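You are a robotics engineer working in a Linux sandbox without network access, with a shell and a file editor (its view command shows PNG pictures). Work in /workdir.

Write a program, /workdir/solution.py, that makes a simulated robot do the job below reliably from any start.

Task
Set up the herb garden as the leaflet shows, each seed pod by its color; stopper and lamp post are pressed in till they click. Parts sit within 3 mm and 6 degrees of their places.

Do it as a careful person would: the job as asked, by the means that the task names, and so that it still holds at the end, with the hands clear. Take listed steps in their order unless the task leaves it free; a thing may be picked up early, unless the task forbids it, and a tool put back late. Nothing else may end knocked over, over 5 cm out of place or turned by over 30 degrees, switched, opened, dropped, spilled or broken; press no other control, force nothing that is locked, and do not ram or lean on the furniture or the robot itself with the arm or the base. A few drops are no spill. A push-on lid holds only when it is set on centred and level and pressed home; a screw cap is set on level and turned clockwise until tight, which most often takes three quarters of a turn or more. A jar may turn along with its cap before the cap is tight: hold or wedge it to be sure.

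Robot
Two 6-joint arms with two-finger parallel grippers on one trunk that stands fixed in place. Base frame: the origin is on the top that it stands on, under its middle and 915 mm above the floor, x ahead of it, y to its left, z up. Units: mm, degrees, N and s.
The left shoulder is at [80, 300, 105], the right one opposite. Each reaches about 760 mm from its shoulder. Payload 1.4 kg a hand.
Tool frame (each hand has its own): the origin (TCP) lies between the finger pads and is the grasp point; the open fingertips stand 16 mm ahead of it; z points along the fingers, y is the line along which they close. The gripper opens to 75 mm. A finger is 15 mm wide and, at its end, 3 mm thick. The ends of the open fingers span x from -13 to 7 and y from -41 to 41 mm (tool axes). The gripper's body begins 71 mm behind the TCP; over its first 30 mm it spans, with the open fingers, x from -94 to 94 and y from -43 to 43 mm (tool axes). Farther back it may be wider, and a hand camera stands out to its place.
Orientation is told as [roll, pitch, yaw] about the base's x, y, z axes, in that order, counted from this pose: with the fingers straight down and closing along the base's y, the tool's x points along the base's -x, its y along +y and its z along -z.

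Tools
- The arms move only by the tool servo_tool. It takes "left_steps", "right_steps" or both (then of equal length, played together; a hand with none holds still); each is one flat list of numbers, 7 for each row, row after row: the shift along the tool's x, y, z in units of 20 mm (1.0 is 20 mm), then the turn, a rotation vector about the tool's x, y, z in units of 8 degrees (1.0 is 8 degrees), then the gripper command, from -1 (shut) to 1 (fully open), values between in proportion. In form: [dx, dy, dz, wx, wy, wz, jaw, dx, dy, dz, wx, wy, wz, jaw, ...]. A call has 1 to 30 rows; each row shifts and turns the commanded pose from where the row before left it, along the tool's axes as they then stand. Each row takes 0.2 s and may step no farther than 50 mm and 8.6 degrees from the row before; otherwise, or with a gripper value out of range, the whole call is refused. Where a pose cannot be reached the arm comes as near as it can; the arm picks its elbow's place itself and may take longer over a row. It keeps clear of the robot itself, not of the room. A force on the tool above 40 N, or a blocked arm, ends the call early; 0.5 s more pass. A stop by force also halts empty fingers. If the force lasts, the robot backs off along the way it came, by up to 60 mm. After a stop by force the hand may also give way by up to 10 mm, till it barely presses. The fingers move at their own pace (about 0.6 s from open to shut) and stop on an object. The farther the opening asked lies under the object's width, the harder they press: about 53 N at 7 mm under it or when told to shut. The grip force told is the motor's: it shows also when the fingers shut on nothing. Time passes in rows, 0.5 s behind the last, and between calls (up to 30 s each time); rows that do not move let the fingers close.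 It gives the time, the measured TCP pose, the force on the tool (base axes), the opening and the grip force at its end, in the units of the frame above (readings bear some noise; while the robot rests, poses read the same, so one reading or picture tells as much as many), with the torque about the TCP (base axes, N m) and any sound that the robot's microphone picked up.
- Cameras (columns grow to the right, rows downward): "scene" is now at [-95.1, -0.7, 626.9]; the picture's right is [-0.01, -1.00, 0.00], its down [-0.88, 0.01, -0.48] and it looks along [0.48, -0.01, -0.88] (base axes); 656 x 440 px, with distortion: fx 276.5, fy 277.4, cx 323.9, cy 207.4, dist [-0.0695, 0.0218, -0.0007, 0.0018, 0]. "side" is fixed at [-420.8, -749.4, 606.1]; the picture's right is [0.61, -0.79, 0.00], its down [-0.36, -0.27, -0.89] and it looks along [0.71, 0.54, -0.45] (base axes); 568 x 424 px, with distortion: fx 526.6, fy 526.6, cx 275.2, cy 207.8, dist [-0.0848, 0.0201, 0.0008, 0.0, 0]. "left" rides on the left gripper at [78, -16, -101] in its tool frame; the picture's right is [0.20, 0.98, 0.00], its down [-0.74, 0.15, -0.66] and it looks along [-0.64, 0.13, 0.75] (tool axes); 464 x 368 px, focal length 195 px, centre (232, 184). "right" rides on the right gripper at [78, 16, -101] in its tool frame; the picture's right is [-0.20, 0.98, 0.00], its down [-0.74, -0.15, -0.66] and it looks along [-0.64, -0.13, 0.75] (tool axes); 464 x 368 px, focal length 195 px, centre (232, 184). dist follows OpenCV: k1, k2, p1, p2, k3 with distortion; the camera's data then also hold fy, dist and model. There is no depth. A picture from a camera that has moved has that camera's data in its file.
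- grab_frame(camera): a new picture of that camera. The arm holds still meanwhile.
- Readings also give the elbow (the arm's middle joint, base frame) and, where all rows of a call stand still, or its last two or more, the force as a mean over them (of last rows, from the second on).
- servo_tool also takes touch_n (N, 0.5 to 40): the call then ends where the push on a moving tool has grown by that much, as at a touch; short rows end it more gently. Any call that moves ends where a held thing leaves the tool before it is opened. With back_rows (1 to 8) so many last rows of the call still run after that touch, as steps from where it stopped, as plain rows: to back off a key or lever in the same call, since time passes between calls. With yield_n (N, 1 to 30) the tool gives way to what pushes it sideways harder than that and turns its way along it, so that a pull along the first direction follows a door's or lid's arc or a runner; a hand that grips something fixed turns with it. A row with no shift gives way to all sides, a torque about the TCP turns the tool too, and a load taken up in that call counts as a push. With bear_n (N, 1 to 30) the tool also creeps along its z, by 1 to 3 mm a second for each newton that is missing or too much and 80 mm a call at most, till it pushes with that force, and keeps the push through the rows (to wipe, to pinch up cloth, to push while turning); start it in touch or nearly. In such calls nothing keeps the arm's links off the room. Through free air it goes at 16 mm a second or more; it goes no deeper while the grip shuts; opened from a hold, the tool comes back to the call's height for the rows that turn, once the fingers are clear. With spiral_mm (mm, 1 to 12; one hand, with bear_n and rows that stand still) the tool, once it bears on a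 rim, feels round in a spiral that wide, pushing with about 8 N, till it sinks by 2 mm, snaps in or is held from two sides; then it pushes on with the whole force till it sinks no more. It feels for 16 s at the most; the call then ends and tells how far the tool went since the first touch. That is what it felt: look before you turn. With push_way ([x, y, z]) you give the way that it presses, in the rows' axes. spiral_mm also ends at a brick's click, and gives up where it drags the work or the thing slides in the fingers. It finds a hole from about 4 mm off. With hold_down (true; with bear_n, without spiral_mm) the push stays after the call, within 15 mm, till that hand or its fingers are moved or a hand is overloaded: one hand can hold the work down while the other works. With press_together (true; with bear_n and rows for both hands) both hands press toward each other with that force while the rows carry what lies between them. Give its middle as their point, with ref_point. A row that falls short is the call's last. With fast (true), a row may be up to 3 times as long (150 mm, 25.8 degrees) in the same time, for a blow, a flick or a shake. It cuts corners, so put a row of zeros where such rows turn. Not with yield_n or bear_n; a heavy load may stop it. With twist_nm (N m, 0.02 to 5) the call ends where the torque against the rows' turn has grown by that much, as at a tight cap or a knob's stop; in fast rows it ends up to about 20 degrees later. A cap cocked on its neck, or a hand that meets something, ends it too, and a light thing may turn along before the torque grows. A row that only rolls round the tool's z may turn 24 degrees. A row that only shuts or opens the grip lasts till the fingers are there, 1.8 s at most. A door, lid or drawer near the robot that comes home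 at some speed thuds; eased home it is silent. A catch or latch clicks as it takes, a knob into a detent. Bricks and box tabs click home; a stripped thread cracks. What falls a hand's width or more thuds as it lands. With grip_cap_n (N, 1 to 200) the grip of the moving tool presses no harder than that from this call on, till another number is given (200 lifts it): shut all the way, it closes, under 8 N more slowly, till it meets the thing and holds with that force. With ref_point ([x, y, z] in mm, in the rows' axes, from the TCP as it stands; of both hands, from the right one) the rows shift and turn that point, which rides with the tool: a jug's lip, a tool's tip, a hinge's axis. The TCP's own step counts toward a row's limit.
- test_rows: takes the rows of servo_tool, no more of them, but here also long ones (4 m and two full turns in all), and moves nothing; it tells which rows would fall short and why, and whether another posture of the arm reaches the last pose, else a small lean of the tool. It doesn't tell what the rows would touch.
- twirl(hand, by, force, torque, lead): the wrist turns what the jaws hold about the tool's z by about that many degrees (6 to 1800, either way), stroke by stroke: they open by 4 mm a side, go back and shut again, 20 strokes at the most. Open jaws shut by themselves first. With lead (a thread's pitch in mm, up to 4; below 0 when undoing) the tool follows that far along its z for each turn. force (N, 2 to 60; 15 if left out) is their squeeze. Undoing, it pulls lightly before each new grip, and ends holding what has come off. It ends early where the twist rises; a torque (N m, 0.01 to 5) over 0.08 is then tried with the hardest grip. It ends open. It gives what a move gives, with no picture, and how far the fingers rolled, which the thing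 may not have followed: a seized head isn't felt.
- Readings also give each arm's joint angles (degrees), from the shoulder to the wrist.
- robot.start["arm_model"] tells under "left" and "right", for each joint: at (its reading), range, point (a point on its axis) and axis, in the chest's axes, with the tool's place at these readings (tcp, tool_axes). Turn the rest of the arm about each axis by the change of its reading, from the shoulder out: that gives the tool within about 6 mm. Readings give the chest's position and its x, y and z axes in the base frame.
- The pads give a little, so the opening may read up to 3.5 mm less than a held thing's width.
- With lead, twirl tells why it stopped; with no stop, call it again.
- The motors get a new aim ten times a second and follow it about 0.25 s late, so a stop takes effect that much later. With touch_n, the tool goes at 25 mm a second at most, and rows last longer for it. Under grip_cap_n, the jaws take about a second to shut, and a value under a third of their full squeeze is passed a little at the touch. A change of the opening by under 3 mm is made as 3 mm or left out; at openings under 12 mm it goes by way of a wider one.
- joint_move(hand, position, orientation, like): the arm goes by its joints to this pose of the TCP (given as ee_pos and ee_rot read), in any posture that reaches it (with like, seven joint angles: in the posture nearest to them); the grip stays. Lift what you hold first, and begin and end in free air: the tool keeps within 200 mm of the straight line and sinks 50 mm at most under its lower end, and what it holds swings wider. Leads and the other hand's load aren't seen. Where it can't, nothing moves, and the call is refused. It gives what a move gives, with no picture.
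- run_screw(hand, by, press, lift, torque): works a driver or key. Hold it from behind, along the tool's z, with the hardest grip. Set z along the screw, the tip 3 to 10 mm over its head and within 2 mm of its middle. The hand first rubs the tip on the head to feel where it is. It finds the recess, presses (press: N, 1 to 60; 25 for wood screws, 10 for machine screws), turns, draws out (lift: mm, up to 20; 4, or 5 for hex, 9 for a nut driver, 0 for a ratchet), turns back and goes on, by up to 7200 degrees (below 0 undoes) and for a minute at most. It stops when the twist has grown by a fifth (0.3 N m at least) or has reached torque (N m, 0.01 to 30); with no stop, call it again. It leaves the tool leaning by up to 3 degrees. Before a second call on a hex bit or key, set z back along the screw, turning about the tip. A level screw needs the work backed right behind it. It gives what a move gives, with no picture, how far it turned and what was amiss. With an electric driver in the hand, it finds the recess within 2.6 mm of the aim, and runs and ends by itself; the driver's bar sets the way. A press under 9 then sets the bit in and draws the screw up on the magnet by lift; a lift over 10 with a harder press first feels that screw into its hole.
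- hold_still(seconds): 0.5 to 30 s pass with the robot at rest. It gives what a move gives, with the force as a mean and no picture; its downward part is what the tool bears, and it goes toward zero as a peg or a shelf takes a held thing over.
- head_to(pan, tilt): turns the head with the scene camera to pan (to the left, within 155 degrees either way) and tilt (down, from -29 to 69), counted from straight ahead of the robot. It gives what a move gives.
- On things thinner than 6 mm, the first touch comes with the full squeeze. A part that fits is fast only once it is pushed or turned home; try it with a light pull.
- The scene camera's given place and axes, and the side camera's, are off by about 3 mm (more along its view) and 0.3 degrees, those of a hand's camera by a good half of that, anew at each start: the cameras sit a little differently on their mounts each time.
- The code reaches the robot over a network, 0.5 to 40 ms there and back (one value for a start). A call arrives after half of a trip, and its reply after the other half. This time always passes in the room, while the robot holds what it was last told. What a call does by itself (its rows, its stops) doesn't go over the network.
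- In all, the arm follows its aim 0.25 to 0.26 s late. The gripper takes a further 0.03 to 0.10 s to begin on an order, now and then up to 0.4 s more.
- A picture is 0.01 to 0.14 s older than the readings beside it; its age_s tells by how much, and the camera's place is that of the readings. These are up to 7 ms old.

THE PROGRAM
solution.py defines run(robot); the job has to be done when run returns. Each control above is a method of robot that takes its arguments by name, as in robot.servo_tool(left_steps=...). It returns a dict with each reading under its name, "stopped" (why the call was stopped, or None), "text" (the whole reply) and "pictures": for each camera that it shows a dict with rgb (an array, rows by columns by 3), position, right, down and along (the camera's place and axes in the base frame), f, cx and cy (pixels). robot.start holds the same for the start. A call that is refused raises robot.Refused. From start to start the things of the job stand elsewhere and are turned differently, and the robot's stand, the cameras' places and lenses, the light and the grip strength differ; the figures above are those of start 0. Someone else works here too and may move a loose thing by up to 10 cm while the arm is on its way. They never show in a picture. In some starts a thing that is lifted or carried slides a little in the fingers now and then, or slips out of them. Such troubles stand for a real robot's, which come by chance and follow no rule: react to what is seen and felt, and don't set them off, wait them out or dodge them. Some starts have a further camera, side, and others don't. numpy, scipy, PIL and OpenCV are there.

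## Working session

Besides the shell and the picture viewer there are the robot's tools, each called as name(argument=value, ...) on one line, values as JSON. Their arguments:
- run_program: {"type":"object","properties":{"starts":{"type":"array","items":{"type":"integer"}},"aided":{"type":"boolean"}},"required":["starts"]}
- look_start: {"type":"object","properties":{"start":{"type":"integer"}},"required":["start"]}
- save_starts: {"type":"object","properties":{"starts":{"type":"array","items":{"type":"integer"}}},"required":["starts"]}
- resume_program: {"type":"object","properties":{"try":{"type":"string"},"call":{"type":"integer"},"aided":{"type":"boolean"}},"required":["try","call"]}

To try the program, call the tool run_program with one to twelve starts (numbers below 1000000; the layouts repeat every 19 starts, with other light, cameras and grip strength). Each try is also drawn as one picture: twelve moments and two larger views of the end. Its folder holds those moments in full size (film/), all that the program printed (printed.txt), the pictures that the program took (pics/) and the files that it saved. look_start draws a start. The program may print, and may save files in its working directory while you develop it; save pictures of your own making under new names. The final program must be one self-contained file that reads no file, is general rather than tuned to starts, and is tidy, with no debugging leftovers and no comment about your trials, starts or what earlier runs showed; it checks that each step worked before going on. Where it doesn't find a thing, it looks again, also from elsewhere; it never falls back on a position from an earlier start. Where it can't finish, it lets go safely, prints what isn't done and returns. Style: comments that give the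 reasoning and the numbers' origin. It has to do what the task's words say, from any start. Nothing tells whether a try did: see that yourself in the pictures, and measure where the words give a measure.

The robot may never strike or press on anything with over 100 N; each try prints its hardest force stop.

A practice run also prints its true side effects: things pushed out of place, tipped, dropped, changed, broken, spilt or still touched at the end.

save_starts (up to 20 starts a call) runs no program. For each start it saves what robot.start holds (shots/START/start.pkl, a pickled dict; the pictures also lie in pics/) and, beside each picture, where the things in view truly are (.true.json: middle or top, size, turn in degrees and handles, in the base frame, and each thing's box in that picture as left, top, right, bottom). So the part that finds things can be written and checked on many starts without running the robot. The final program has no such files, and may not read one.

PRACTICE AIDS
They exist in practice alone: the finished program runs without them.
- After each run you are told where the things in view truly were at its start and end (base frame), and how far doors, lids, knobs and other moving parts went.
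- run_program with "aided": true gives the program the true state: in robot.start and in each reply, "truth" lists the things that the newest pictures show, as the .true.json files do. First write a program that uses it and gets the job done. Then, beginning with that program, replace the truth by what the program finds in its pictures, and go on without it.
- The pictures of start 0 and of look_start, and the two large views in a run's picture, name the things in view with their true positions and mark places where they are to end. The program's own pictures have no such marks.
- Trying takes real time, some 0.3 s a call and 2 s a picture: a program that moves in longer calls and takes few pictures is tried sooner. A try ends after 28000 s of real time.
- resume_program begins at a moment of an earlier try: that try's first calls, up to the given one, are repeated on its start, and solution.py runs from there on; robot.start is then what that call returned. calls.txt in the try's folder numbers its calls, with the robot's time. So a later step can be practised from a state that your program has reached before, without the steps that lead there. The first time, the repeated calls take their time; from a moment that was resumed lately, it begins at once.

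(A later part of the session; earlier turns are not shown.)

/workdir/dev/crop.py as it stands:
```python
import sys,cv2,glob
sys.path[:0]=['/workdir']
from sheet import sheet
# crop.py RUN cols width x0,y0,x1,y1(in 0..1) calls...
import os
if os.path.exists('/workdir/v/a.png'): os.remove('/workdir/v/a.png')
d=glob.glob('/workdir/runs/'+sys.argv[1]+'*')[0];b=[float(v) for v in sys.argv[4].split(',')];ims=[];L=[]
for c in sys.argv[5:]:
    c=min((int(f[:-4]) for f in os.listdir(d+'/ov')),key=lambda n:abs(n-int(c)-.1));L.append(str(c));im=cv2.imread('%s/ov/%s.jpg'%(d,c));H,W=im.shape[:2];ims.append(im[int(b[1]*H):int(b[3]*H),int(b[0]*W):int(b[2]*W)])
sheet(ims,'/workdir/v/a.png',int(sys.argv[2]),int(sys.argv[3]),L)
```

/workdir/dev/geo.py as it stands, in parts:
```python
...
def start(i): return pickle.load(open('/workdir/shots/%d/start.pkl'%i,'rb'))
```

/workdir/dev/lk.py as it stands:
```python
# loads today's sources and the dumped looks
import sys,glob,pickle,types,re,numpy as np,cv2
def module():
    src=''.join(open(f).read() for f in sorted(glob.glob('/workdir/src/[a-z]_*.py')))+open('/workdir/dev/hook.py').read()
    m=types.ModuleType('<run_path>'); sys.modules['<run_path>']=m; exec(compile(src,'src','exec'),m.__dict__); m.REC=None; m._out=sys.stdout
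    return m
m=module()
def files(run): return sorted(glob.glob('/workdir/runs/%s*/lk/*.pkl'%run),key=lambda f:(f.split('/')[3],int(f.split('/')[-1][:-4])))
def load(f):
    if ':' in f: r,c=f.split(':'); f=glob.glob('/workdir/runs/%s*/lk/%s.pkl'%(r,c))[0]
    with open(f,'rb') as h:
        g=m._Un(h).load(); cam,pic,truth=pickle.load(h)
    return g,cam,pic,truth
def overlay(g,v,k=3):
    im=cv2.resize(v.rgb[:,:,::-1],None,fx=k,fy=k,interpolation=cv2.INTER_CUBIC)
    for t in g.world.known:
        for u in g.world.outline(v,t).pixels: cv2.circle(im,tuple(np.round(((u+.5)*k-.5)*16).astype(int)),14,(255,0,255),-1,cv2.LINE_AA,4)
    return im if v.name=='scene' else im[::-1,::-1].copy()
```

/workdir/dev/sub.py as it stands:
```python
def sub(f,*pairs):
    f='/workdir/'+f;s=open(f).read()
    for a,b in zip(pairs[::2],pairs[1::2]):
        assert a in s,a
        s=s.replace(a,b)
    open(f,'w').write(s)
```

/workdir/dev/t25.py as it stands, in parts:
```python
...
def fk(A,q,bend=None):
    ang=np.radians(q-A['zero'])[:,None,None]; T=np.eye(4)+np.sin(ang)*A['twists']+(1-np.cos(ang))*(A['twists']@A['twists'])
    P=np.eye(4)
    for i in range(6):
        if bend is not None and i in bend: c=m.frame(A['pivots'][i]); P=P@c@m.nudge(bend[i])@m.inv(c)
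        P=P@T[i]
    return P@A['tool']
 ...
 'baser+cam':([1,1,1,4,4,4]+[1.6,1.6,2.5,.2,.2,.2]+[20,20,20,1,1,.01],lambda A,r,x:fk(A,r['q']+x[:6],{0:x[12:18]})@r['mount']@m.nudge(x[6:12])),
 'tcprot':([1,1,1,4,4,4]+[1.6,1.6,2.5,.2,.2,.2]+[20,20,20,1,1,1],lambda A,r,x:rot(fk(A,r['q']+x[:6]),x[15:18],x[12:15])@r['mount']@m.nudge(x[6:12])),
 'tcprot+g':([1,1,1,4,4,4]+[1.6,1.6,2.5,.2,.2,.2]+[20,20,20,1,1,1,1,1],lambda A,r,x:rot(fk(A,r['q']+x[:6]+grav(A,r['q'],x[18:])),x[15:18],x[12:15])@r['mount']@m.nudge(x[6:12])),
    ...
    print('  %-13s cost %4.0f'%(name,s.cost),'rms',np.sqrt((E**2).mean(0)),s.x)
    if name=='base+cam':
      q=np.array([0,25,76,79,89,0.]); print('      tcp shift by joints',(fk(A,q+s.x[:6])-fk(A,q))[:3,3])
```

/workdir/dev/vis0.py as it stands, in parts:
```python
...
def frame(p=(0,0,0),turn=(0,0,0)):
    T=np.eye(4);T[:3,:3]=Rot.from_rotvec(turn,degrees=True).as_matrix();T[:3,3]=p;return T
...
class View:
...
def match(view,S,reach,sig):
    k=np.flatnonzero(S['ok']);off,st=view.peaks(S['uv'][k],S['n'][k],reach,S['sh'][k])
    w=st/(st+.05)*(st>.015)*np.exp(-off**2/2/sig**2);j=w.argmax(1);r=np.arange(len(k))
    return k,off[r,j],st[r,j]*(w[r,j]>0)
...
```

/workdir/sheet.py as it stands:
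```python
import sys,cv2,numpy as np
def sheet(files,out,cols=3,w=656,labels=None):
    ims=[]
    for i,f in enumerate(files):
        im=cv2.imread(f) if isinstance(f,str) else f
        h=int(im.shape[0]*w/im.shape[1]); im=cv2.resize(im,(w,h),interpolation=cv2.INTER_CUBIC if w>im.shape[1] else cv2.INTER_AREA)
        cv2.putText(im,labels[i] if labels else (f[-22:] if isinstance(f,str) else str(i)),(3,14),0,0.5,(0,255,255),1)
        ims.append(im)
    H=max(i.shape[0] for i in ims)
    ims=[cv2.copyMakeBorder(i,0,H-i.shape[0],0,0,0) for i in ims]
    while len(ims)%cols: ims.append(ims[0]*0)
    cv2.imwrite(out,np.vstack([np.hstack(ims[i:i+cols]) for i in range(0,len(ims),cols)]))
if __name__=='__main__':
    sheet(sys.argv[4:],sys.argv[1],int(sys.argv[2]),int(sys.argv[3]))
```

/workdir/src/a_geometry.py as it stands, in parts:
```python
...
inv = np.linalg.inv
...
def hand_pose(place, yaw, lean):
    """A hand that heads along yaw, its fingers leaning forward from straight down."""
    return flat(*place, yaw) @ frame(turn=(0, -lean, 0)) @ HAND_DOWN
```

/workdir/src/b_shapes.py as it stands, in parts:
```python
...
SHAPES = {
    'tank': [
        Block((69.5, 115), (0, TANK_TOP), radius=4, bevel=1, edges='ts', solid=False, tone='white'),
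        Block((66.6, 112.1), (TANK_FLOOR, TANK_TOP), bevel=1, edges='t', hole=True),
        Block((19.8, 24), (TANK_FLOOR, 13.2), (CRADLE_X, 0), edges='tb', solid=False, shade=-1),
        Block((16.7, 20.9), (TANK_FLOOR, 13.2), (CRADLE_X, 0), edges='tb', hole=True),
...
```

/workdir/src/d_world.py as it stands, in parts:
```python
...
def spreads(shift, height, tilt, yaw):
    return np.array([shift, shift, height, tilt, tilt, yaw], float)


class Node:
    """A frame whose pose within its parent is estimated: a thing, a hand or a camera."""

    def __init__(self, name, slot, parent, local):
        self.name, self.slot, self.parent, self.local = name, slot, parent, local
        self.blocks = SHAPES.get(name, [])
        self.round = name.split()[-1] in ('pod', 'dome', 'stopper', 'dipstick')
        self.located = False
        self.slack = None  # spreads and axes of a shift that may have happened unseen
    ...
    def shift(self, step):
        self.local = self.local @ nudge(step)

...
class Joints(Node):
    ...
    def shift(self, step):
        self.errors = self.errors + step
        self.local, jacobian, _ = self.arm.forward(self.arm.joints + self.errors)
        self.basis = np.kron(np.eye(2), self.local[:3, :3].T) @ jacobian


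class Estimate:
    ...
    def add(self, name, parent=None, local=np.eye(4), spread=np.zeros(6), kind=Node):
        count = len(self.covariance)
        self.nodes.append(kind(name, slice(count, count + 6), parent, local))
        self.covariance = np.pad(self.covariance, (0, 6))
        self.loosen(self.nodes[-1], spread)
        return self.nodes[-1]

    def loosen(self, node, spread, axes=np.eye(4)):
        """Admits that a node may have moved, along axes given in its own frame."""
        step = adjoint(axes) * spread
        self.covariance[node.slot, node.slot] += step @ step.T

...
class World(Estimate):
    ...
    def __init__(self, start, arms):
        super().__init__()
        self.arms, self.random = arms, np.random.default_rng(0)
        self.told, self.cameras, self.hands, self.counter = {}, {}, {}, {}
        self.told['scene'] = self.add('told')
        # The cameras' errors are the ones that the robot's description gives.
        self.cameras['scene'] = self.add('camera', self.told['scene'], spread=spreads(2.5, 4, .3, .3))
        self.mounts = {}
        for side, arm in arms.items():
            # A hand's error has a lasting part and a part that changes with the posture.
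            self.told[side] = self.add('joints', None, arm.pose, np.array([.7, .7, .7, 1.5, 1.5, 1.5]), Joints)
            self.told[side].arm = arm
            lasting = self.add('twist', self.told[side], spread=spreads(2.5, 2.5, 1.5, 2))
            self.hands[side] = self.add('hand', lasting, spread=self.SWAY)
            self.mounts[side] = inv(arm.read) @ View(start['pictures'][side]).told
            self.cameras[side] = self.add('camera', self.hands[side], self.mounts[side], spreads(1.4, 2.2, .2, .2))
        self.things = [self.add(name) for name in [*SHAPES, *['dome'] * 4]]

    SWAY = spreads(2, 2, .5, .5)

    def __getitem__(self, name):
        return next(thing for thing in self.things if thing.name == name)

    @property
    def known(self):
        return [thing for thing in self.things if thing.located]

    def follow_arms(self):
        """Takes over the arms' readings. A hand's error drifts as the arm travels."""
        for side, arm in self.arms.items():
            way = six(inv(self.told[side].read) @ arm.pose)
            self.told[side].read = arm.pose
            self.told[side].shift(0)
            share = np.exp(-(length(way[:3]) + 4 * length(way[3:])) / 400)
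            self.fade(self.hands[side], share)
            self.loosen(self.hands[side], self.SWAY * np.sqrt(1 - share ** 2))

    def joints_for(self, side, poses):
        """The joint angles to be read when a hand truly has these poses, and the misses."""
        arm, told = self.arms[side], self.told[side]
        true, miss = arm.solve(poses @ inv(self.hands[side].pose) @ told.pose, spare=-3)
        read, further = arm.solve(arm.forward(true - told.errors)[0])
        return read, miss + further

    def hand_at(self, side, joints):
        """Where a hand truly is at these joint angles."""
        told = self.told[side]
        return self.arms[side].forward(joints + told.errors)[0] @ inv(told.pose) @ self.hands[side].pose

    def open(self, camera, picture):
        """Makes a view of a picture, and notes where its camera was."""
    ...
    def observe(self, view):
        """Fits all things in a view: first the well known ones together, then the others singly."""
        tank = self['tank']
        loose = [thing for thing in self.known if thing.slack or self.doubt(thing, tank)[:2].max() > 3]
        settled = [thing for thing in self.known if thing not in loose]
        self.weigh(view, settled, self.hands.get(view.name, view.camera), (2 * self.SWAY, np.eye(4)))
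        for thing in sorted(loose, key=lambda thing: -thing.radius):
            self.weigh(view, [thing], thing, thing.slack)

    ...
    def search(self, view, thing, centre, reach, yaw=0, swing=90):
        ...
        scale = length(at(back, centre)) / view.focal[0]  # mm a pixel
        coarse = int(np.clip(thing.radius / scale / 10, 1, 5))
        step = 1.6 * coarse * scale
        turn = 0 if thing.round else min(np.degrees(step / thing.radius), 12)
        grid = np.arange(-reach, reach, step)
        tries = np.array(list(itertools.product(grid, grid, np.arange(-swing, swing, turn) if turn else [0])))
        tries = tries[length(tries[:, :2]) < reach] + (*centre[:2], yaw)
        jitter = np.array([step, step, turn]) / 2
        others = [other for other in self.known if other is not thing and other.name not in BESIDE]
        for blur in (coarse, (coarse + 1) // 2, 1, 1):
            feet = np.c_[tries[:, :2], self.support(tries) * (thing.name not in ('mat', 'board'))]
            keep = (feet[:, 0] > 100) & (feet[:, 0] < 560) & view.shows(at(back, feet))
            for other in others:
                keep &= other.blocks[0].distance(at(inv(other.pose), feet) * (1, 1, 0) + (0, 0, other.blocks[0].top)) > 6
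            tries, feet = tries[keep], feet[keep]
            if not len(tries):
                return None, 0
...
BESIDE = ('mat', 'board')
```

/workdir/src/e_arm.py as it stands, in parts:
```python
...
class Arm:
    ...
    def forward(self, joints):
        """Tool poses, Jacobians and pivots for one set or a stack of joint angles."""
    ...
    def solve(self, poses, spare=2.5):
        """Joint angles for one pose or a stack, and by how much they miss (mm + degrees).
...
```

```bash
cd /workdir; python - <<'E'
s=open('dev/t25.py').read()
i=s.index(" 'tcprot':");j=s.index('}\nfor run')
s=s[:i]+s[j:]
s=s.replace("if name=='base+cam':","if 1:").replace("print('      tcp shift by joints',(fk(A,q+s.x[:6])-fk(A,q))[:3,3])","print('      net tcp shift',(fk(A,q+s.x[:6],{0:s.x[12:18]})-fk(A,q))[:3,3])")
open('dev/t30.py','w').write(s)
E
python dev/t30.py | grep net
```

```text
      net tcp shift [ 0.8 -0.  -0.2]
      net tcp shift [-2.7  5.8  2.4]
      net tcp shift [ 2.7  1.3 -0.9]
      net tcp shift [0.4 2.5 2.2]
      net tcp shift [-1.6  2.5  1.9]
      net tcp shift [ 1.5 -0.6  2.9]
```

```bash
cd /workdir; cat > dev/stat.py <<'E'
import sys,glob,re,collections,numpy as np
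np.set_printoptions(precision=1,suppress=True,linewidth=170)
D=collections.defaultdict(list)
for f in sorted(sum((glob.glob('/workdir/runs/%s*/out.txt'%r) for r in sys.argv[1].split(',')),[])):
    part=None;last=None
    for l in open(f):
        if l.startswith('=='): part=l.split()[1]; part='pod' if 'pod deck' in l else part
        k=re.match(r'\s+(seated|released) \[([^\]]*)\] \[([^\]]*)\]',l)
        if k:
            v=np.array(k[2].split(),float)
            if k[1]=='seated': last=v
            else: D[part].append((f.split('/')[3],last,v))
for p,R in D.items():
    for i,n in ((1,'seated'),(2,'released')):
        A=np.array([r[i] for r in R]); xy=np.hypot(A[:,0],A[:,1]); t=np.hypot(A[:,3],A[:,4])
        print('%-9s%-9s%3d'%(p,n,len(A)),'z',np.percentile(A[:,2],[0,50,90,100]),'xy',np.percentile(xy,[50,90,100]),'tilt',np.percentile(t,[50,90,100]),'yaw',abs(A[:,5]).max(),R[A[:,2].argmax()][0])
E
python dev/stat.py 028
```

```text
pump     seated    10 z [-1.6 -0.8 -0.2  0.1] xy [2.6 4.1 5.1] tilt [1.  1.7 1.9] yaw 0.7 028_start8
pump     released  10 z [-3.5 -2.5 -1.7 -1.7] xy [3.4 3.8 4. ] tilt [2.3 2.9 3.5] yaw 0.9 028_start7
deck     seated     9 z [-0.8 -0.2  0.1  0.4] xy [0.8 1.1 1.3] tilt [0.3 0.6 0.9] yaw 0.2 028_start13
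deck     released   9 z [-0.7  0.   0.2  0.9] xy [0.7 1.  1.1] tilt [0.2 0.4 0.5] yaw 0.3 028_start13
dipstick seated     8 z [-0.4 -0.3  0.2  0.3] xy [0.5 1.  1.5] tilt [0.3 0.4 0.4] yaw 0.0 028_start1
dipstick released   8 z [-0.1  1.1  1.5  1.5] xy [0.8 1.4 2. ] tilt [0.4 0.7 0.9] yaw 0.0 028_start12
stopper  seated     9 z [-1.5 -0.9 -0.5  0. ] xy [0.6 0.9 1. ] tilt [0.4 0.6 0.7] yaw 0.0 028_start13
stopper  released   9 z [-1.  -0.5  0.2  1. ] xy [0.9 1.  1.1] tilt [1.4 1.9 2.1] yaw 0.0 028_start13
pod      seated    43 z [-1.3  0.   1.6  3.5] xy [0.8 1.4 2.1] tilt [0.3 0.7 3. ] yaw 0.0 028_start3
pod      released  43 z [-1.2 -0.4  0.5  1.2] xy [0.8 1.4 2.4] tilt [0.5 0.9 1.5] yaw 0.0 028_start13
dome     seated    39 z [-1.7 -0.8  0.8  7.5] xy [0.8 1.6 4.2] tilt [0.4 1.1 8.9] yaw 0.2 028_start7
dome     released  39 z [-2.3 -0.9  0.1  0.9] xy [0.8 1.5 2.1] tilt [0.6 1.2 9.4] yaw 0.2 028_start7
post     seated     4 z [-0.2  1.2  4.6  6. ] xy [ 9.5 24.9 28.1] tilt [ 4.3 11.8 13.5] yaw 0.5 028_start3
post     released   4 z [-6.1 -0.9  1.8  2.4] xy [10.3 26.5 30.7] tilt [3.5 7.8 8.8] yaw 0.9 028_start6
hood     seated     3 z [ 1.5  3.3 15.5 18.6] xy [1.3 2.2 2.5] tilt [1.4 1.8 1.8] yaw 0.3 028_start12
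hood     released   3 z [ 1.6  8.3 15.7 17.6] xy [2.5 5.5 6.3] tilt [1.6 1.7 1.7] yaw 1.4 028_start12
```

```bash
cd /workdir; grep -h "released\|== dome\|seated" runs/028_start7/out.txt | grep -A2 "== dome" | sed 's/  */ /g' | cut -c1-110; grep -h -A60 "== pump" runs/028_start[1-7]/out.txt | grep -m7 "XX"; for s in 1 2 3 5 6; do grep -m1 released runs/028_start$s/out.txt| sed 's/  */ /g'; done;  for s in 3 6; do sed -n '/== post/,/== hood/p' runs/028_start$s/out.txt | grep -v "glide\|travel" | tail -12 | sed 's/  */ /g' | cut -c1-100; done
```

```text
== dome purple pod
 seated [-0.5 -1.4 -0.7 -0.1 0.3 0. ] [5.7 6.5 3.2] TRUE [339.0, 76.0] z76 t0 y49
 released [-0.4 -0.9 -0.5 0.2 -0.1 0. ] [-5.8 -7.5 -4.1] TRUE [339.0, 76.0] z76 t0 y49
== dome blue pod
 seated [-1.3 0.4 -0.8 -0.1 -0.2 -0. ] [0.8 1.3 2.8] TRUE [341.0, -14.0] z76 t0 y63
 released [-1.5 0.2 -0.7 -0.5 -0.3 -0. ] [-4.1 -3.9 -3.5] TRUE [342.0, -14.0] z76 t0 y63
== dome green pod
 seated [ 2. -3.7 7.5 -3.8 -5.2 -0.2] [-2.7 -6.6 -2.4] TRUE [282.0, 100.0] z85 t2 y93
 released [-1.2 -0.2 0.9 -2.8 -5.2 -0.1] [-4.1 -7.4 -4.2] TRUE [281.0, 99.0] z76 t0 y96
== dome red pod
 seated [ 1.1 -2.4 -0.8 -0.2 -0.8 -0. ] [2.4 4.7 2.2] TRUE [285.0, 29.0] z75 t10 y96
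 released [ 0.3 -1.6 -2.3 -0.2 -1. -0. ] [-3.2 -3.5 -2.9] TRUE [284.0, 28.0] z76 t0 y92
== dome yellow pod
 seated [ 0.1 -0.8 -1.2 -0. -0. -0. ] [1.7 2.3 2. ] TRUE [288.0, -42.0] z76 t1 y93
 released [ 0. -1.3 -1.2 -0. -0.3 -0. ] [ 0.1 0.4 -2.6] TRUE [288.0, -42.0] z76 t0 y93
 released [ 3.3 -0.6 -2.6 0.1 -2.2 -0.7] [-0.1 0.4 -3.2] TRUE [332.0, 48.0] z8 t0 y-2
 released [ 3.3 0.7 -2.4 0.5 -2.1 -0.8] [ 0.1 -0.1 -2.8] TRUE [323.0, 34.0] z8 t0 y-12
 released [ 3.7 0.6 -3. 0.3 -2.5 -0.2] [ 0.1 -0.2 -2.9] TRUE [339.0, 42.0] z8 t0 y10
 released [ 2.6 1.3 -1.8 0.8 -2.2 -0.3] [ 0.2 0.3 -2.8] TRUE [324.0, 22.0] z8 t0 y-20
 released [ 3.6 0.7 -2.6 0.5 -2.8 0. ] [ 0.5 -0. -2.7] TRUE [324.0, 49.0] z8 t0 y-3
 pressed [-0.8 0.8 -0.7 -0.2 -0. 0. ] [ 2.8 -3. 12.8] 
 pressed [-2.9 2.4 -2.1 0. 0.3 -0.1] [ 1.9 -1.7 15.4] 
 pressed [-4. 3.7 -4.1 0.3 0.5 -0.1] [ 1.2 -1. 18.5] 
 text: heard: snap
 pressed [-5.6 5.3 -7.9 0.8 0.9 -0.1] [ 0.8 -0.5 22.2] 
 weigh post 0.03 -> 0.23
 look 546 left post 0.51 | all 0.62
 seated [ 27.9 3.5 6. 2. -13.4 0.3] [ 1.6 -2.8 5. ] 
 look 550 left | all 0.52
 released [30.5 3.5 -2.3 1.4 -8.7 -0.7] [-0.4 0.7 -3.3] 
## call 550 t 1303
== hood post
 pressed [-0.7 0.1 2.4 0. 0.1 -0. ] [-2.2 2.6 1.2] 
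 pressed [-2. 0.3 1.4 0.1 0.4 -0.1] [-2. 1.9 6.5] 
 pressed [-3.5 1.3 0.1 0.5 0.9 -0.1] [-1.8 2.3 11.5] 
 pressed [-4.3 2.1 -0.6 1. 1.3 -0.1] [-1.5 1.9 16.6] 
 text: heard: snap
 pressed [-5.8 3.2 -4.7 1.6 2. -0.1] [-0.6 0.9 21.5] 
 look 478 left post 0.47 | all 0.56
 seated [1.2 0.8 1.1 0.8 0.4 0.1] [-3.8 3.6 -3. ] 
 look 482 left | all 0.51
 released [ 3.7 0.9 2.4 0.9 -1.4 -0.9] [ 0.8 -1. -1.6] 
## call 482 t 1459
== hood post
```

```bash
cd /workdir; sed -n '/== post/,/== hood/p' runs/028_start1/out.txt | grep -v "glide\|travel" | head -40 | sed 's/  */ /g' | cut -c1-100; python dev/crop.py 028_start1 4 400 0.3,0.3,0.7,0.95 396 398 400 402; mv v/a.png v/b.png;  python dev/crop.py 028_start3 4 400 0.3,0.3,0.7,0.95 528 530 546 550; python -c "
import cv2,numpy as np
cv2.imwrite('v/a.png',np.vstack([cv2.imread('v/b.png'),cv2.imread('v/a.png')]))"
```

```text
== post tank
 plan cost 1.6 lean 32 turn 0 spin 0
 look 390 left | all 0.48
 weigh post 0.26 -> 0.36
 look 392 left | all 0.55
 width 23.6
 look 397 left | all 0.48
 in hand [ 4.9 -1.1 -0.1 -0.5 -0.2 0. ]
 look 399 left post 0.52 | all 0.48
 weigh post 0.25 -> 0.31
 look 401 left post 0.58 | all 0.62
 hover [ 2.8 -10.7 60. -5.4 -9.9 -0.9] [-2.1 4.1 -3.6] 
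 look 403 left post 0.58 | all 0.58
 seen [ 1.4 -3. 46. -4.2 -8.9 -0.2] [ 2.9 -4.3 3.1] 
 touch [ 1.8 -2.9 35.7 -4.3 -8.4 -0.1] [ 3.6 -4.8 2.9] 
 down [ 1.4 -2.7 35.2 -4.4 -8.4 -0.2] [ 1.8 -3.8 3.3] 
 slid [-0.5 0.8 35.2 -4.4 -8.5 -0.1] [ 4. -4.3 4.6] 
 righted [-1.8 0.7 35.3 0. -0.2 -0.6] [-4.8 3.6 2. ] 
 sunk [-1.2 0.1 35.1 -0.2 -0.4 -0.6] [ 1.4 -3.1 9.3] 
 BLOCKED [-1.2 0.1 35.1 -0.2 -0.4 -0.6] [ 1.4 -3.1 9.3] 
 look 410 left post 0.53 | all 0.56
 look 412 left post 0.58 | all 0.59
 seen [ 1.5 -3.7 49.7 -3.9 -8.3 -0.2] [ 4.1 -3.6 3.3] 
 touch [ 2. -3.7 37.1 -4.5 -8.6 -0.1] [ 3.3 -4.3 2.7] 
 down [ 0.9 -0.7 34. -4.2 -8.1 0. ] [ 2.3 -3.7 3.3] 
 slid [-2.2 3. 33.8 -3.7 -8.2 -0.1] [ 3.5 -2.8 2.6] 
 righted [-3.9 4.2 33.9 0.6 0.3 -0.8] [-5.1 3.6 1.9] 
 sunk [-3.3 4.1 34.1 0.4 0.3 -0.6] [ 1.8 -2.3 6.2] 
 BLOCKED [-3.3 4.1 34.1 0.4 0.3 -0.6] [ 1.8 -2.3 6.2] 
 look 419 left post 0.54 | all 0.55
 look 421 left post 0.57 | all 0.58
 seen [ 4.1 -3. 49.8 -4. -8.7 0.4] [ 3.9 -3.3 3.2] 
 touch [ 3.1 -3.5 38. -4.5 -8.6 0.2] [ 2.9 -5.1 2.8] 
 down [ 0.3 -0.3 33.7 -4. -8. -0.1] [ 3. -3.8 2.8] 
 slid [-5.5 6.4 33.4 -3.5 -7.7 -0.4] [ 4.3 -3.4 3.7] 
 righted [-9.3 10.4 33.6 1.5 1.2 -0.7] [-5.3 3.6 2.5] 
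 look 428 left post 0.53 | all 0.54
 look 430 left post 0.57 | all 0.58
 seen [ 1.9 -4.3 50.1 -4.6 -8.5 -0. ] [ 3.9 -3.7 3.4] 
 touch [ 2.1 -4.5 39.5 -4.7 -8.7 -0. ] [ 2.9 -4.9 3.1] 
```

View /workdir/v/a.png

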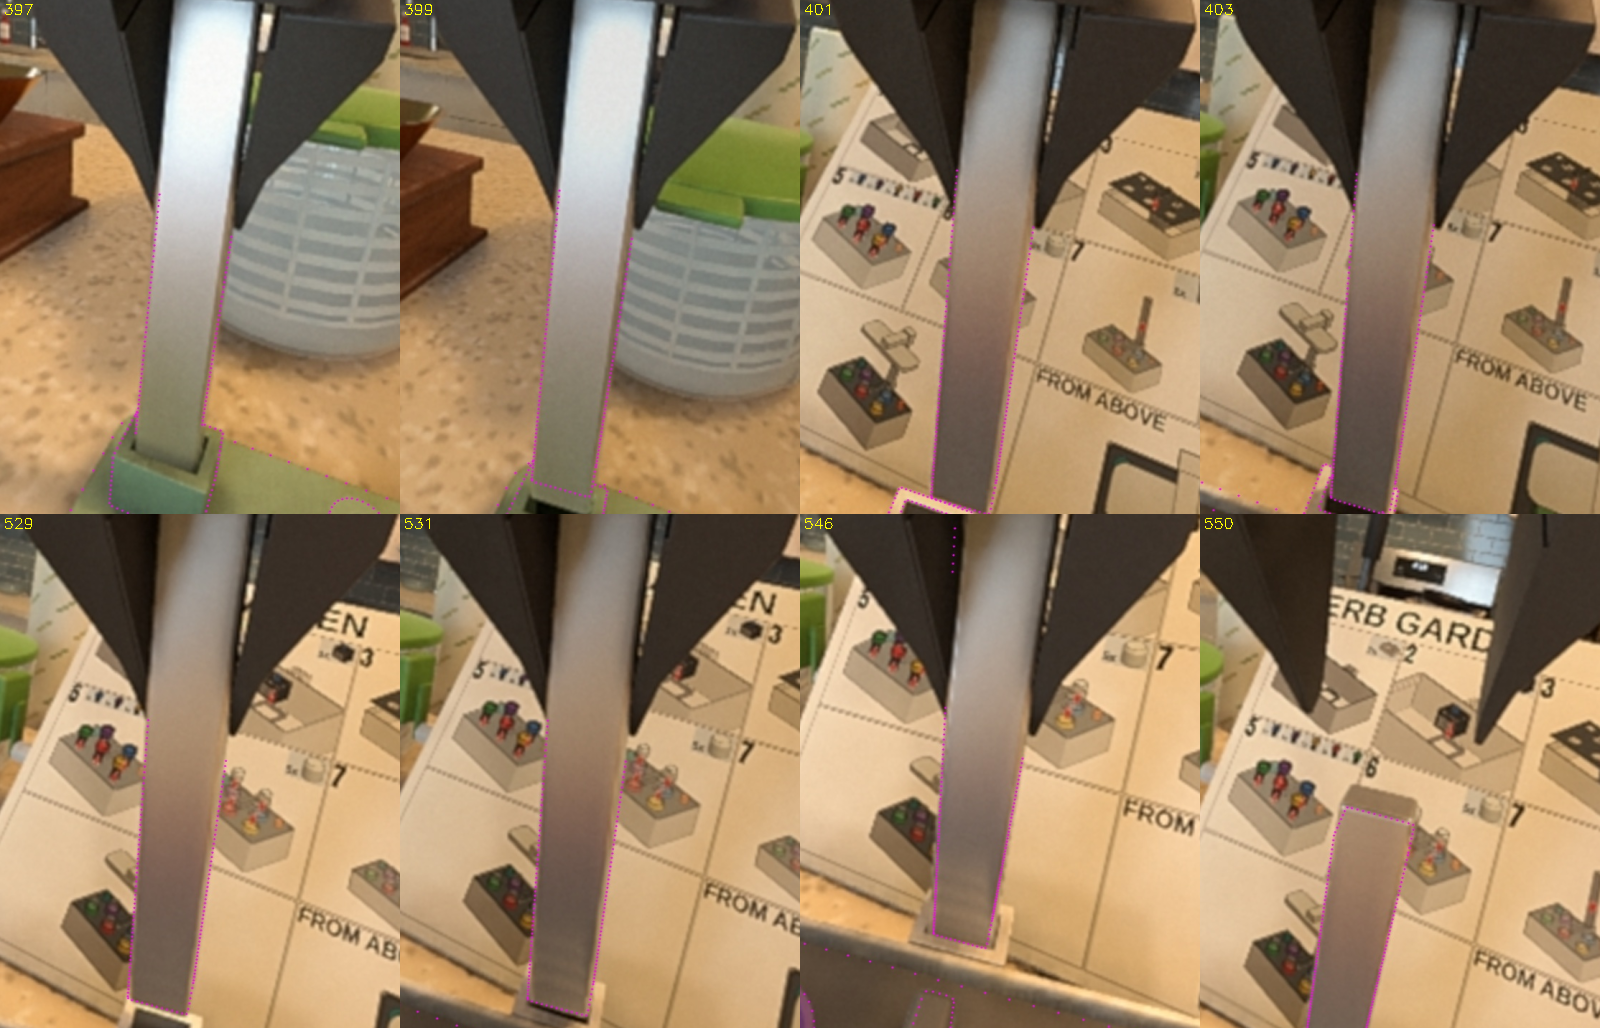

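```bash
cd /workdir; for d in runs/027* runs/028*; do echo "$d: $(grep -h 'spot\|turn \|^==\|text:' $d/out.txt | awk '/^==/{p=$2} p&&!/^==/&&!/snap/&&!/plan/&&!/reach/{print p":"$0}' | sed 's/  */ /g' | cut -c1-62 | head -5 | tr '\n' '|')"; done; grep -h weigh runs/028*/out.txt | awk '{n=$2; a=$(NF-2); b=$NF; c[n]++; if (a<0.1) l[n]++} END{for(k in c) print k,c[k],l[k]}'
```

```text
runs/027_start13: 
runs/027_start14: post: spot post 0.22 [498.1 531.2 0. 0. 0. -75.2]|post: spot post 0.26 [484.6 530.1 0. 0. 0. 30.1]|post: spot post 0.47 [549.4 369. 0. 0. 0. -9.6]|post: spot post 0.46 [547.7 591. 0. 0. 0. 32.3]|post: spot post 0.35 [489. 414.3 0. 0. 0. -64.7]|
runs/027_start5: 
runs/027_start9: 
runs/028_start1: deck: turn -1.6424133079715044 10 13.838188974659195 27.158647|deck: turn -1.6937784356731138 10 15.156551340116238 28.132585|deck: spot tank 0.38 [294.2 44.1 0. 0. 0. 5. ]|post: spot post 0.24 [497.6 500.9 0. 0. 0. 34.2]|post: spot post 0.31 [510.2 532. 0. 0. 0. 29.2]|
runs/028_start12: deck: turn -7.327867203378802 18 4.634934245564926 45.08271061|deck: turn -7.396939261439885 20 4.132412077725447 45.93505555|deck: spot tank 0.37 [254.6 43. 0. 0. 0. 8.5]|dome: spot tank 0.28 [375.8 -15. 0. 0. 0. -34.8]|dome: spot tank 0.29 [458.3 -49.3 0. 0. 0. -2.6]|
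runs/028_start13: deck: turn -4.411371029904964 18 8.20695498864837 41.927647283|deck: turn -4.37978709398587 18 7.933449077233222 42.288619309|deck: spot tank 0.36 [240. 44.7 0. 0. 0. 9.8]|post: spot post 0.30 [491.5 506.9 0. 0. 0. -71.3]|post: spot post 0.38 [487.4 519.5 0. 0. 0. 29. ]|
runs/028_start2: deck: turn -10.78112639014093 20 8.862911592447833 45.03980404|deck: turn -10.25629199660949 18 7.645730070724373 40.82957704|deck: spot tank 0.35 [290.7 33.5 0. 0. 0. 4.1]|deck: spot tank 0.70 [289.4 39.8 0. 0. 0. 4. ]|post: spot tank 0.00 None|
runs/028_start3: deck: turn 9.915025223210087 -2 3.36167534355539 4.20554511636|deck: spot tank 0.18 [430.8 -25.8 0. 0. 0. 78.3]|deck: spot tank 0.70 [310.5 38.5 0. 0. 0. 9.7]|purple: spot tank 0.23 [412.5 -52.4 0. 0. 0. -13.3]|purple: spot tank 0.28 [465.9 -76. 0. 0. 0. -4.9]|
runs/028_start5: deck: turn -19.42301692857304 26 7.252534638279515 67.14807582|deck: turn -18.831510933481987 26 7.10307974572412 64.24489871|deck: spot tank 0.35 [287.8 29.4 0. 0. 0. 3.6]|post: spot post 0.23 [502.6 520.5 0. 0. 0. -73.3]|post: spot post 0.37 [204.8 352. 9. 0. 0. -58.2]|
runs/028_start6: deck: turn -2.9823246845389906 14 4.61458653083444 30.69247408|deck: turn -2.9246496489826233 14 5.0222846218114805 31.069503|deck: spot tank 0.39 [286.8 48.8 0. 0. 0. 6.8]|
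runs/028_start7: deck: turn -2.2283338872082616 8 4.2591545174925844 16.5101309|deck: turn -2.3350453820012533 8 3.916365713554752 17.02683932|deck: spot tank 0.39 [315.5 29.2 0. 0. 0. 2.1]|
runs/028_start8: pump: text: stopped in row 6 (left hand): the held thing left |pump: spot pump 0.68 [359.6 241.8 9. 0. 0. -14. ]|deck: turn -14.51977339048661 22 4.198491744493062 53.41883828|deck: turn -14.365565771027876 22 3.8511489467207856 49.759978|deck: spot tank 0.38 [303. 40.5 0. 0. 0. 4. ]|
runs/028_start9: deck: turn 34.873551662083045 -26 11.762891083871482 54.726710|deck: turn 35.357980180755646 -26 13.857301659363534 57.414599|deck: spot tank 0.27 [290. 9. 0. 0. 0. 12.]|deck: spot tank 0.52 [288.8 11.1 0. 0. 0. 12.3]|post: spot post 0.21 [490.2 510.2 0. 0. 0. 85.2]|
purple 1 
hand 12 7
pump 2 1
yellow 4 1
dipstick 1 
deck 1 
hood 4 3
dome 8 6
post 25 5
```

```bash
cd /workdir; ls runs/027_start5; head -c 1500 runs/027_start5/printed.txt; grep -n "" runs/027_start5/out.txt | sed -n '20,75p' | grep -v glide | sed 's/  */ /g' | cut -c1-100;  grep -h -A3 "turned \[" runs/028*/out.txt | grep turned | sed 's/.*TRUE//'
```

```text
calls.txt
lk
out.txt
ov
printed.txt
solution.py
Trouble with the tank: the fingers missed it
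Trouble with the tank: the fingers missed it
Trouble with the tank: the fingers missed it
n
    work(gardener)
    ~~~~^^^^^^^^^^
  File "solution.py", line 1502, in work
    persist(functools.partial(Turning, gardener, np.clip(np.clip(yaw, 8, 11) - yaw, -26, 26)))
    ~~~~~~~^^^^^^^^^^^^^^^^^^^^^^^^^^^^^^^^^^^^^^^^^^^^^^^^^^^^^^^^^^^^^^^^^^^^^^^^^^^^^^^^^^^
  File "solution.py", line 1496, in persist
    raise Trouble('three attempts failed')
<run_path>.Trouble: three attempts failed

calls 46 real 114 cpu 11
20: look 20 left | all 0.63
22: width 8.7
23:!! TROUBLE the fingers missed it
25: plan cost 1.0 lean 18 turn 0 spin 0
26: travel left [339.3 41.5 139. ] room 18 at 0 [ 1.3 0.4 2.9 -0.2 0.4 0.1]
27: look 28 left | all 0.67
29: look 30 left | all 0.63
31: width 8.7
32:!! TROUBLE the fingers missed it
34: plan cost 1.0 lean 18 turn 0 spin 0
35: travel left [339.5 42.7 139.1] room 18 at 0 [-1.8 -1.2 1.7 0. -0.1 0. ]
36: look 38 left | all 0.67
38: look 40 left | all 0.65
40: width 8.7
41:!! TROUBLE the fingers missed it
43:Traceback (most recent call last):
44: File "solution.py", line 1580, in run
45: else: _run(REC)
46: ~~~~^^^^^
47: File "solution.py", line 1512, in run
48: work(gardener)
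49: ~~~~^^^^^^^^^^
50: File "solution.py", line 1502, in work
51: persist(functools.partial(Turning, gardener, np.clip(np.clip(yaw, 8, 11) - yaw, -26, 26)))
52: ~~~~~~~^^^^^^^^^^^^^^^^^^^^^^^^^^^^^^^^^^^^^^^^^^^^^^^^^^^^^^^^^^^^^^^^^^^^^^^^^^^^^^^^^^^
53: File "solution.py", line 1496, in persist
54: raise Trouble('three attempts failed')
55:<run_path>.Trouble: three attempts failed
56:
 [306.0, 46.0] z0 t0 y5
 [266.0, 41.0] z0 t0 y8
 [250.0, 46.0] z0 t0 y10
 [299.0, 38.0] z0 t0 y4
 [299.0, 30.0] z0 t0 y3
 [297.0, 46.0] z0 t0 y7
 [327.0, 32.0] z0 t0 y3
 [313.0, 41.0] z0 t0 y4
 [303.0, 13.0] z0 t0 y12
```

```bash
cd /workdir; sed -n '/== deck/,/== dipstick/p' runs/028_start3/out.txt | grep -v "glide" | sed 's/  */ /g' | cut -c1-100 | head -30; grep -B3 -A3 "spot tank 0.00" runs/028_start2/out.txt | head -20 | sed 's/  */ /g' | cut -c1-100; grep -B2 -A2 "weigh pump" runs/028*/out.txt | sed 's/  */ /g' | cut -c1-120
```

```text
== deck tank
 turn 9.915025223210087 -2 3.36167534355539 4.205545116367903
 plan cost 1.6 lean 14 turn 0 spin 0
 travel left [234.7 360.8 94.6] room 18 at 120 [-1. 0.3 -2.1 -0. -0.7 -0.3]
 look 40 left | all 0.58
 look 42 left | all 0.58
 text: left hand out of reach, approached as far as the arm can: row 6 (row 6: the arm would meet th
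 text: left hand out of reach, approached as far as the arm can: row 2 (row 2: the arm would meet th
 text: left hand out of reach, approached as far as the arm can: row 2 (row 2: the arm would meet th
 text: left hand out of reach, approached as far as the arm can: row 2 (row 2: the arm would meet th
 width 11.2
 look 53 left | all 0.60
 in hand [ 4.3 0.2 6. 0.1 -0.6 -0. ]
 look 55 left deck 0.64 | all 0.62
 travel left [315.3 37.3 131.2] room 18 at 120 [-1.1 2. 0.4 -0.3 0. 0.1]
 weigh deck 0.10 -> 0.29
 look 57 left deck 0.52 | all 0.54
 look 58 left deck 0.53 | all 0.54
 spot tank 0.18 [430.8 -25.8 0. 0. 0. 78.3]
 travel left [360. 300. 300.] room 18 at 0 [ 5.3 -0.6 0.1 0.4 1.6 -0.2]
 look 63 scene | all 0.61
 spot tank 0.70 [310.5 38.5 0. 0. 0. 9.7]
 travel left [319.4 41.5 132.9] room 18 at 300 [-0.7 -2.2 5.3 -0.5 -0.1 -0.1]
 look 66 left deck 0.51 | all 0.52
 hover [ 0.1 2.5 28.1 2.7 2.8 0.3] [ 5.3 -4. 1.1] TRUE [311.0, 39.0] z87 t4 y10
 look 68 left deck 0.51 | all 0.54
 seen [-1.5 2.8 18.7 2.4 3.3 -0.1] [ 4.8 -5.3 0.8] TRUE [308.0, 38.0] z77 t4 y10
 touch [-2.3 2.1 10.7 2.3 3.4 0.2] [ 5.3 -4.7 0.8] 
 down [-2.4 1.8 9.7 2.1 3.3 0.4] [ 3.9 -4.1 0.3] 
 slid [ 1.6 -0.9 12.5 1.9 2.9 0.1] [-5.1 4.5 -3.2] 
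 travel left [355.9 47.4 218.5] room 18 at 180 [20. 16.1 11.5 -2.8 2.6 6.8]
 look 513 left post 0.54 | all 0.54
 look 514 left post 0.54 | all 0.54
 spot tank 0.00 None
 travel left [360. 300.1 300. ] room 18 at 220 [ 1.5 -0.2 3.3 -0.1 0.6 0.2]
 look 519 scene | all 0.66
 spot tank 0.29 [ 503.3 -117.8 0. 0. 0. 78.4]
runs/028_start7/out.txt- glide [ 1.2 0.2 -0.4 -0.1 0. -0.1] [-3.6 3.3 -1.6]
runs/028_start7/out.txt- sunk [-1.3 0.2 -0.1 0.1 0. 0.1] [-3.6 3.3 -1.6] 
runs/028_start7/out.txt: weigh pump 0.15 -> 0.22
runs/028_start7/out.txt- look 44 left pump 0.51 | all 0.50
runs/028_start7/out.txt- IN [ 5.2 0.2 -1.7 -0.2 -1.5 0.5] [-3.6 3.3 -1.6] TRUE [353.0, 34.0] z8 t2 y-3
--
runs/028_start9/out.txt- look 23 left pump 0.77 | all 0.62
runs/028_start9/out.txt- travel left [302. 22. 128.6] room 18 at 120 [ 0.6 -0.5 -1.9 0. 0.3 0.1]
runs/028_start9/out.txt: weigh pump -0.09 -> 0.48
runs/028_start9/out.txt- look 25 left pump 0.77 | all 0.57
runs/028_start9/out.txt- hover [ 6.4 -3.5 82.8 -1.4 -7.3 0.8] [-2.5 6.5 -4. ] TRUE [305.0, 25.0] z90 t6 y35
```

```bash
cd /workdir; ls runs/029_start0; cat dev/sub.py; cd dev; python - <<'E'
from sub import sub
# ---- arm error model
sub('src/d_world.py','''        self.mounts = {}
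        for side, arm in arms.items():
            # A hand's error has a lasting part and a part that changes with the posture.
            self.told[side] = self.add('joints', None, arm.pose, np.array([.7, .7, .7, 1.5, 1.5, 1.5]), Joints)
            self.told[side].arm = arm
            lasting = self.add('twist', self.told[side], spread=spreads(2.5, 2.5, 1.5, 2))
            self.hands[side] = self.add('hand', lasting, spread=self.SWAY)
            self.mounts[side] = inv(arm.read) @ View(start['pictures'][side]).told
            self.cameras[side] = self.add('camera', self.hands[side], self.mounts[side], spreads(1.4, 2.2, .2, .2))
        self.things = [self.add(name) for name in [*SHAPES, *['dome'] * 4]]

    SWAY = spreads(2, 2, .5, .5)
''','''        self.mounts = {}
        for side, arm in arms.items():
            self.hands[side] = self.add('hand', self.add_joints(arm), spread=SWAY)
            self.mounts[side] = inv(arm.read) @ View(start['pictures'][side]).told
            self.cameras[side] = self.add('camera', self.hands[side], self.mounts[side], spreads(1.4, 2.2, .2, .2))
        self.things = [self.add(name) for name in [*SHAPES, *['dome'] * 4]]

    def add_joints(self, arm):
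        """Adds an arm with its lasting errors, whose kinds and sizes were fitted to many pictures.

        It stands tipped back and sags at the shoulder. Each joint reads off by a constant,
        and a shift of the whole arm makes up for that where the TCP is straight ahead.
        """
        foot = frame(arm.pivots[0])
        stand = self.add('stand', None, foot @ frame(turn=(0, -1, 0)) @ inv(foot))
        joints = self.told[arm.side] = self.add('joints', stand, arm.pose, kind=Joints)
        joints.arm = arm
        joints.shift(np.array([0, .85, .15, 0, 0, 0]))
        ahead = hand_pose((400, arm.pivots[0, 1], 110), 0, 0)
        errors = np.zeros((len(self.covariance), 6))
        errors[joints.slot] = np.diag([.6, .3, .4, 2.8, 2, 3.2])
        errors[stand.slot][:3] = -arm.forward(arm.solve(ahead)[0])[1][:3] @ errors[joints.slot]
        self.covariance += errors @ errors.T
        self.loosen(stand, spreads(2.5, 2, .35, .1), frame(ahead[:3, 3]))
        return joints
''',
'''self.loosen(self.hands[side], self.SWAY * np.sqrt''','''self.loosen(self.hands[side], SWAY * np.sqrt''',
'''(2 * self.SWAY, np.eye(4))''','''(3 * SWAY, np.eye(4))''',
'''class Node:''','''SWAY = spreads(1.6, 1.6, .4, .4)  # the part of a hand's error that changes with the posture


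class Node:''',
'''true, miss = arm.solve(poses @ inv(self.hands[side].pose) @ told.pose, spare=-3)''','''true, miss = arm.solve(inv(told.parent.pose) @ poses @ inv(self.hands[side].local), spare=-3)''',
'''return self.arms[side].forward(joints + told.errors)[0] @ inv(told.pose) @ self.hands[side].pose''','''return told.parent.pose @ self.arms[side].forward(joints + told.errors)[0] @ self.hands[side].local''',
'''others = [other for other in self.known if other is not thing and other.name not in BESIDE]''','''others = [other for other in self.known if thing not in other.lineage and other.name not in BESIDE
                  and other.parent not in self.hands.values()]''',
'''    def follow_arms(self):''','''    def riders(self, thing):
        """A thing and all that has been put into it."""
        return [other for other in self.known if thing in other.lineage]

    def follow_arms(self):''')
E
```

```text
R.pkl
calls.txt
film
film.png
log.pkl
out.txt
pics
printed.txt
solution.py
def sub(f,*pairs):
    f='/workdir/'+f;s=open(f).read()
    for a,b in zip(pairs[::2],pairs[1::2]):
        assert a in s,a
        s=s.replace(a,b)
    open(f,'w').write(s)
```

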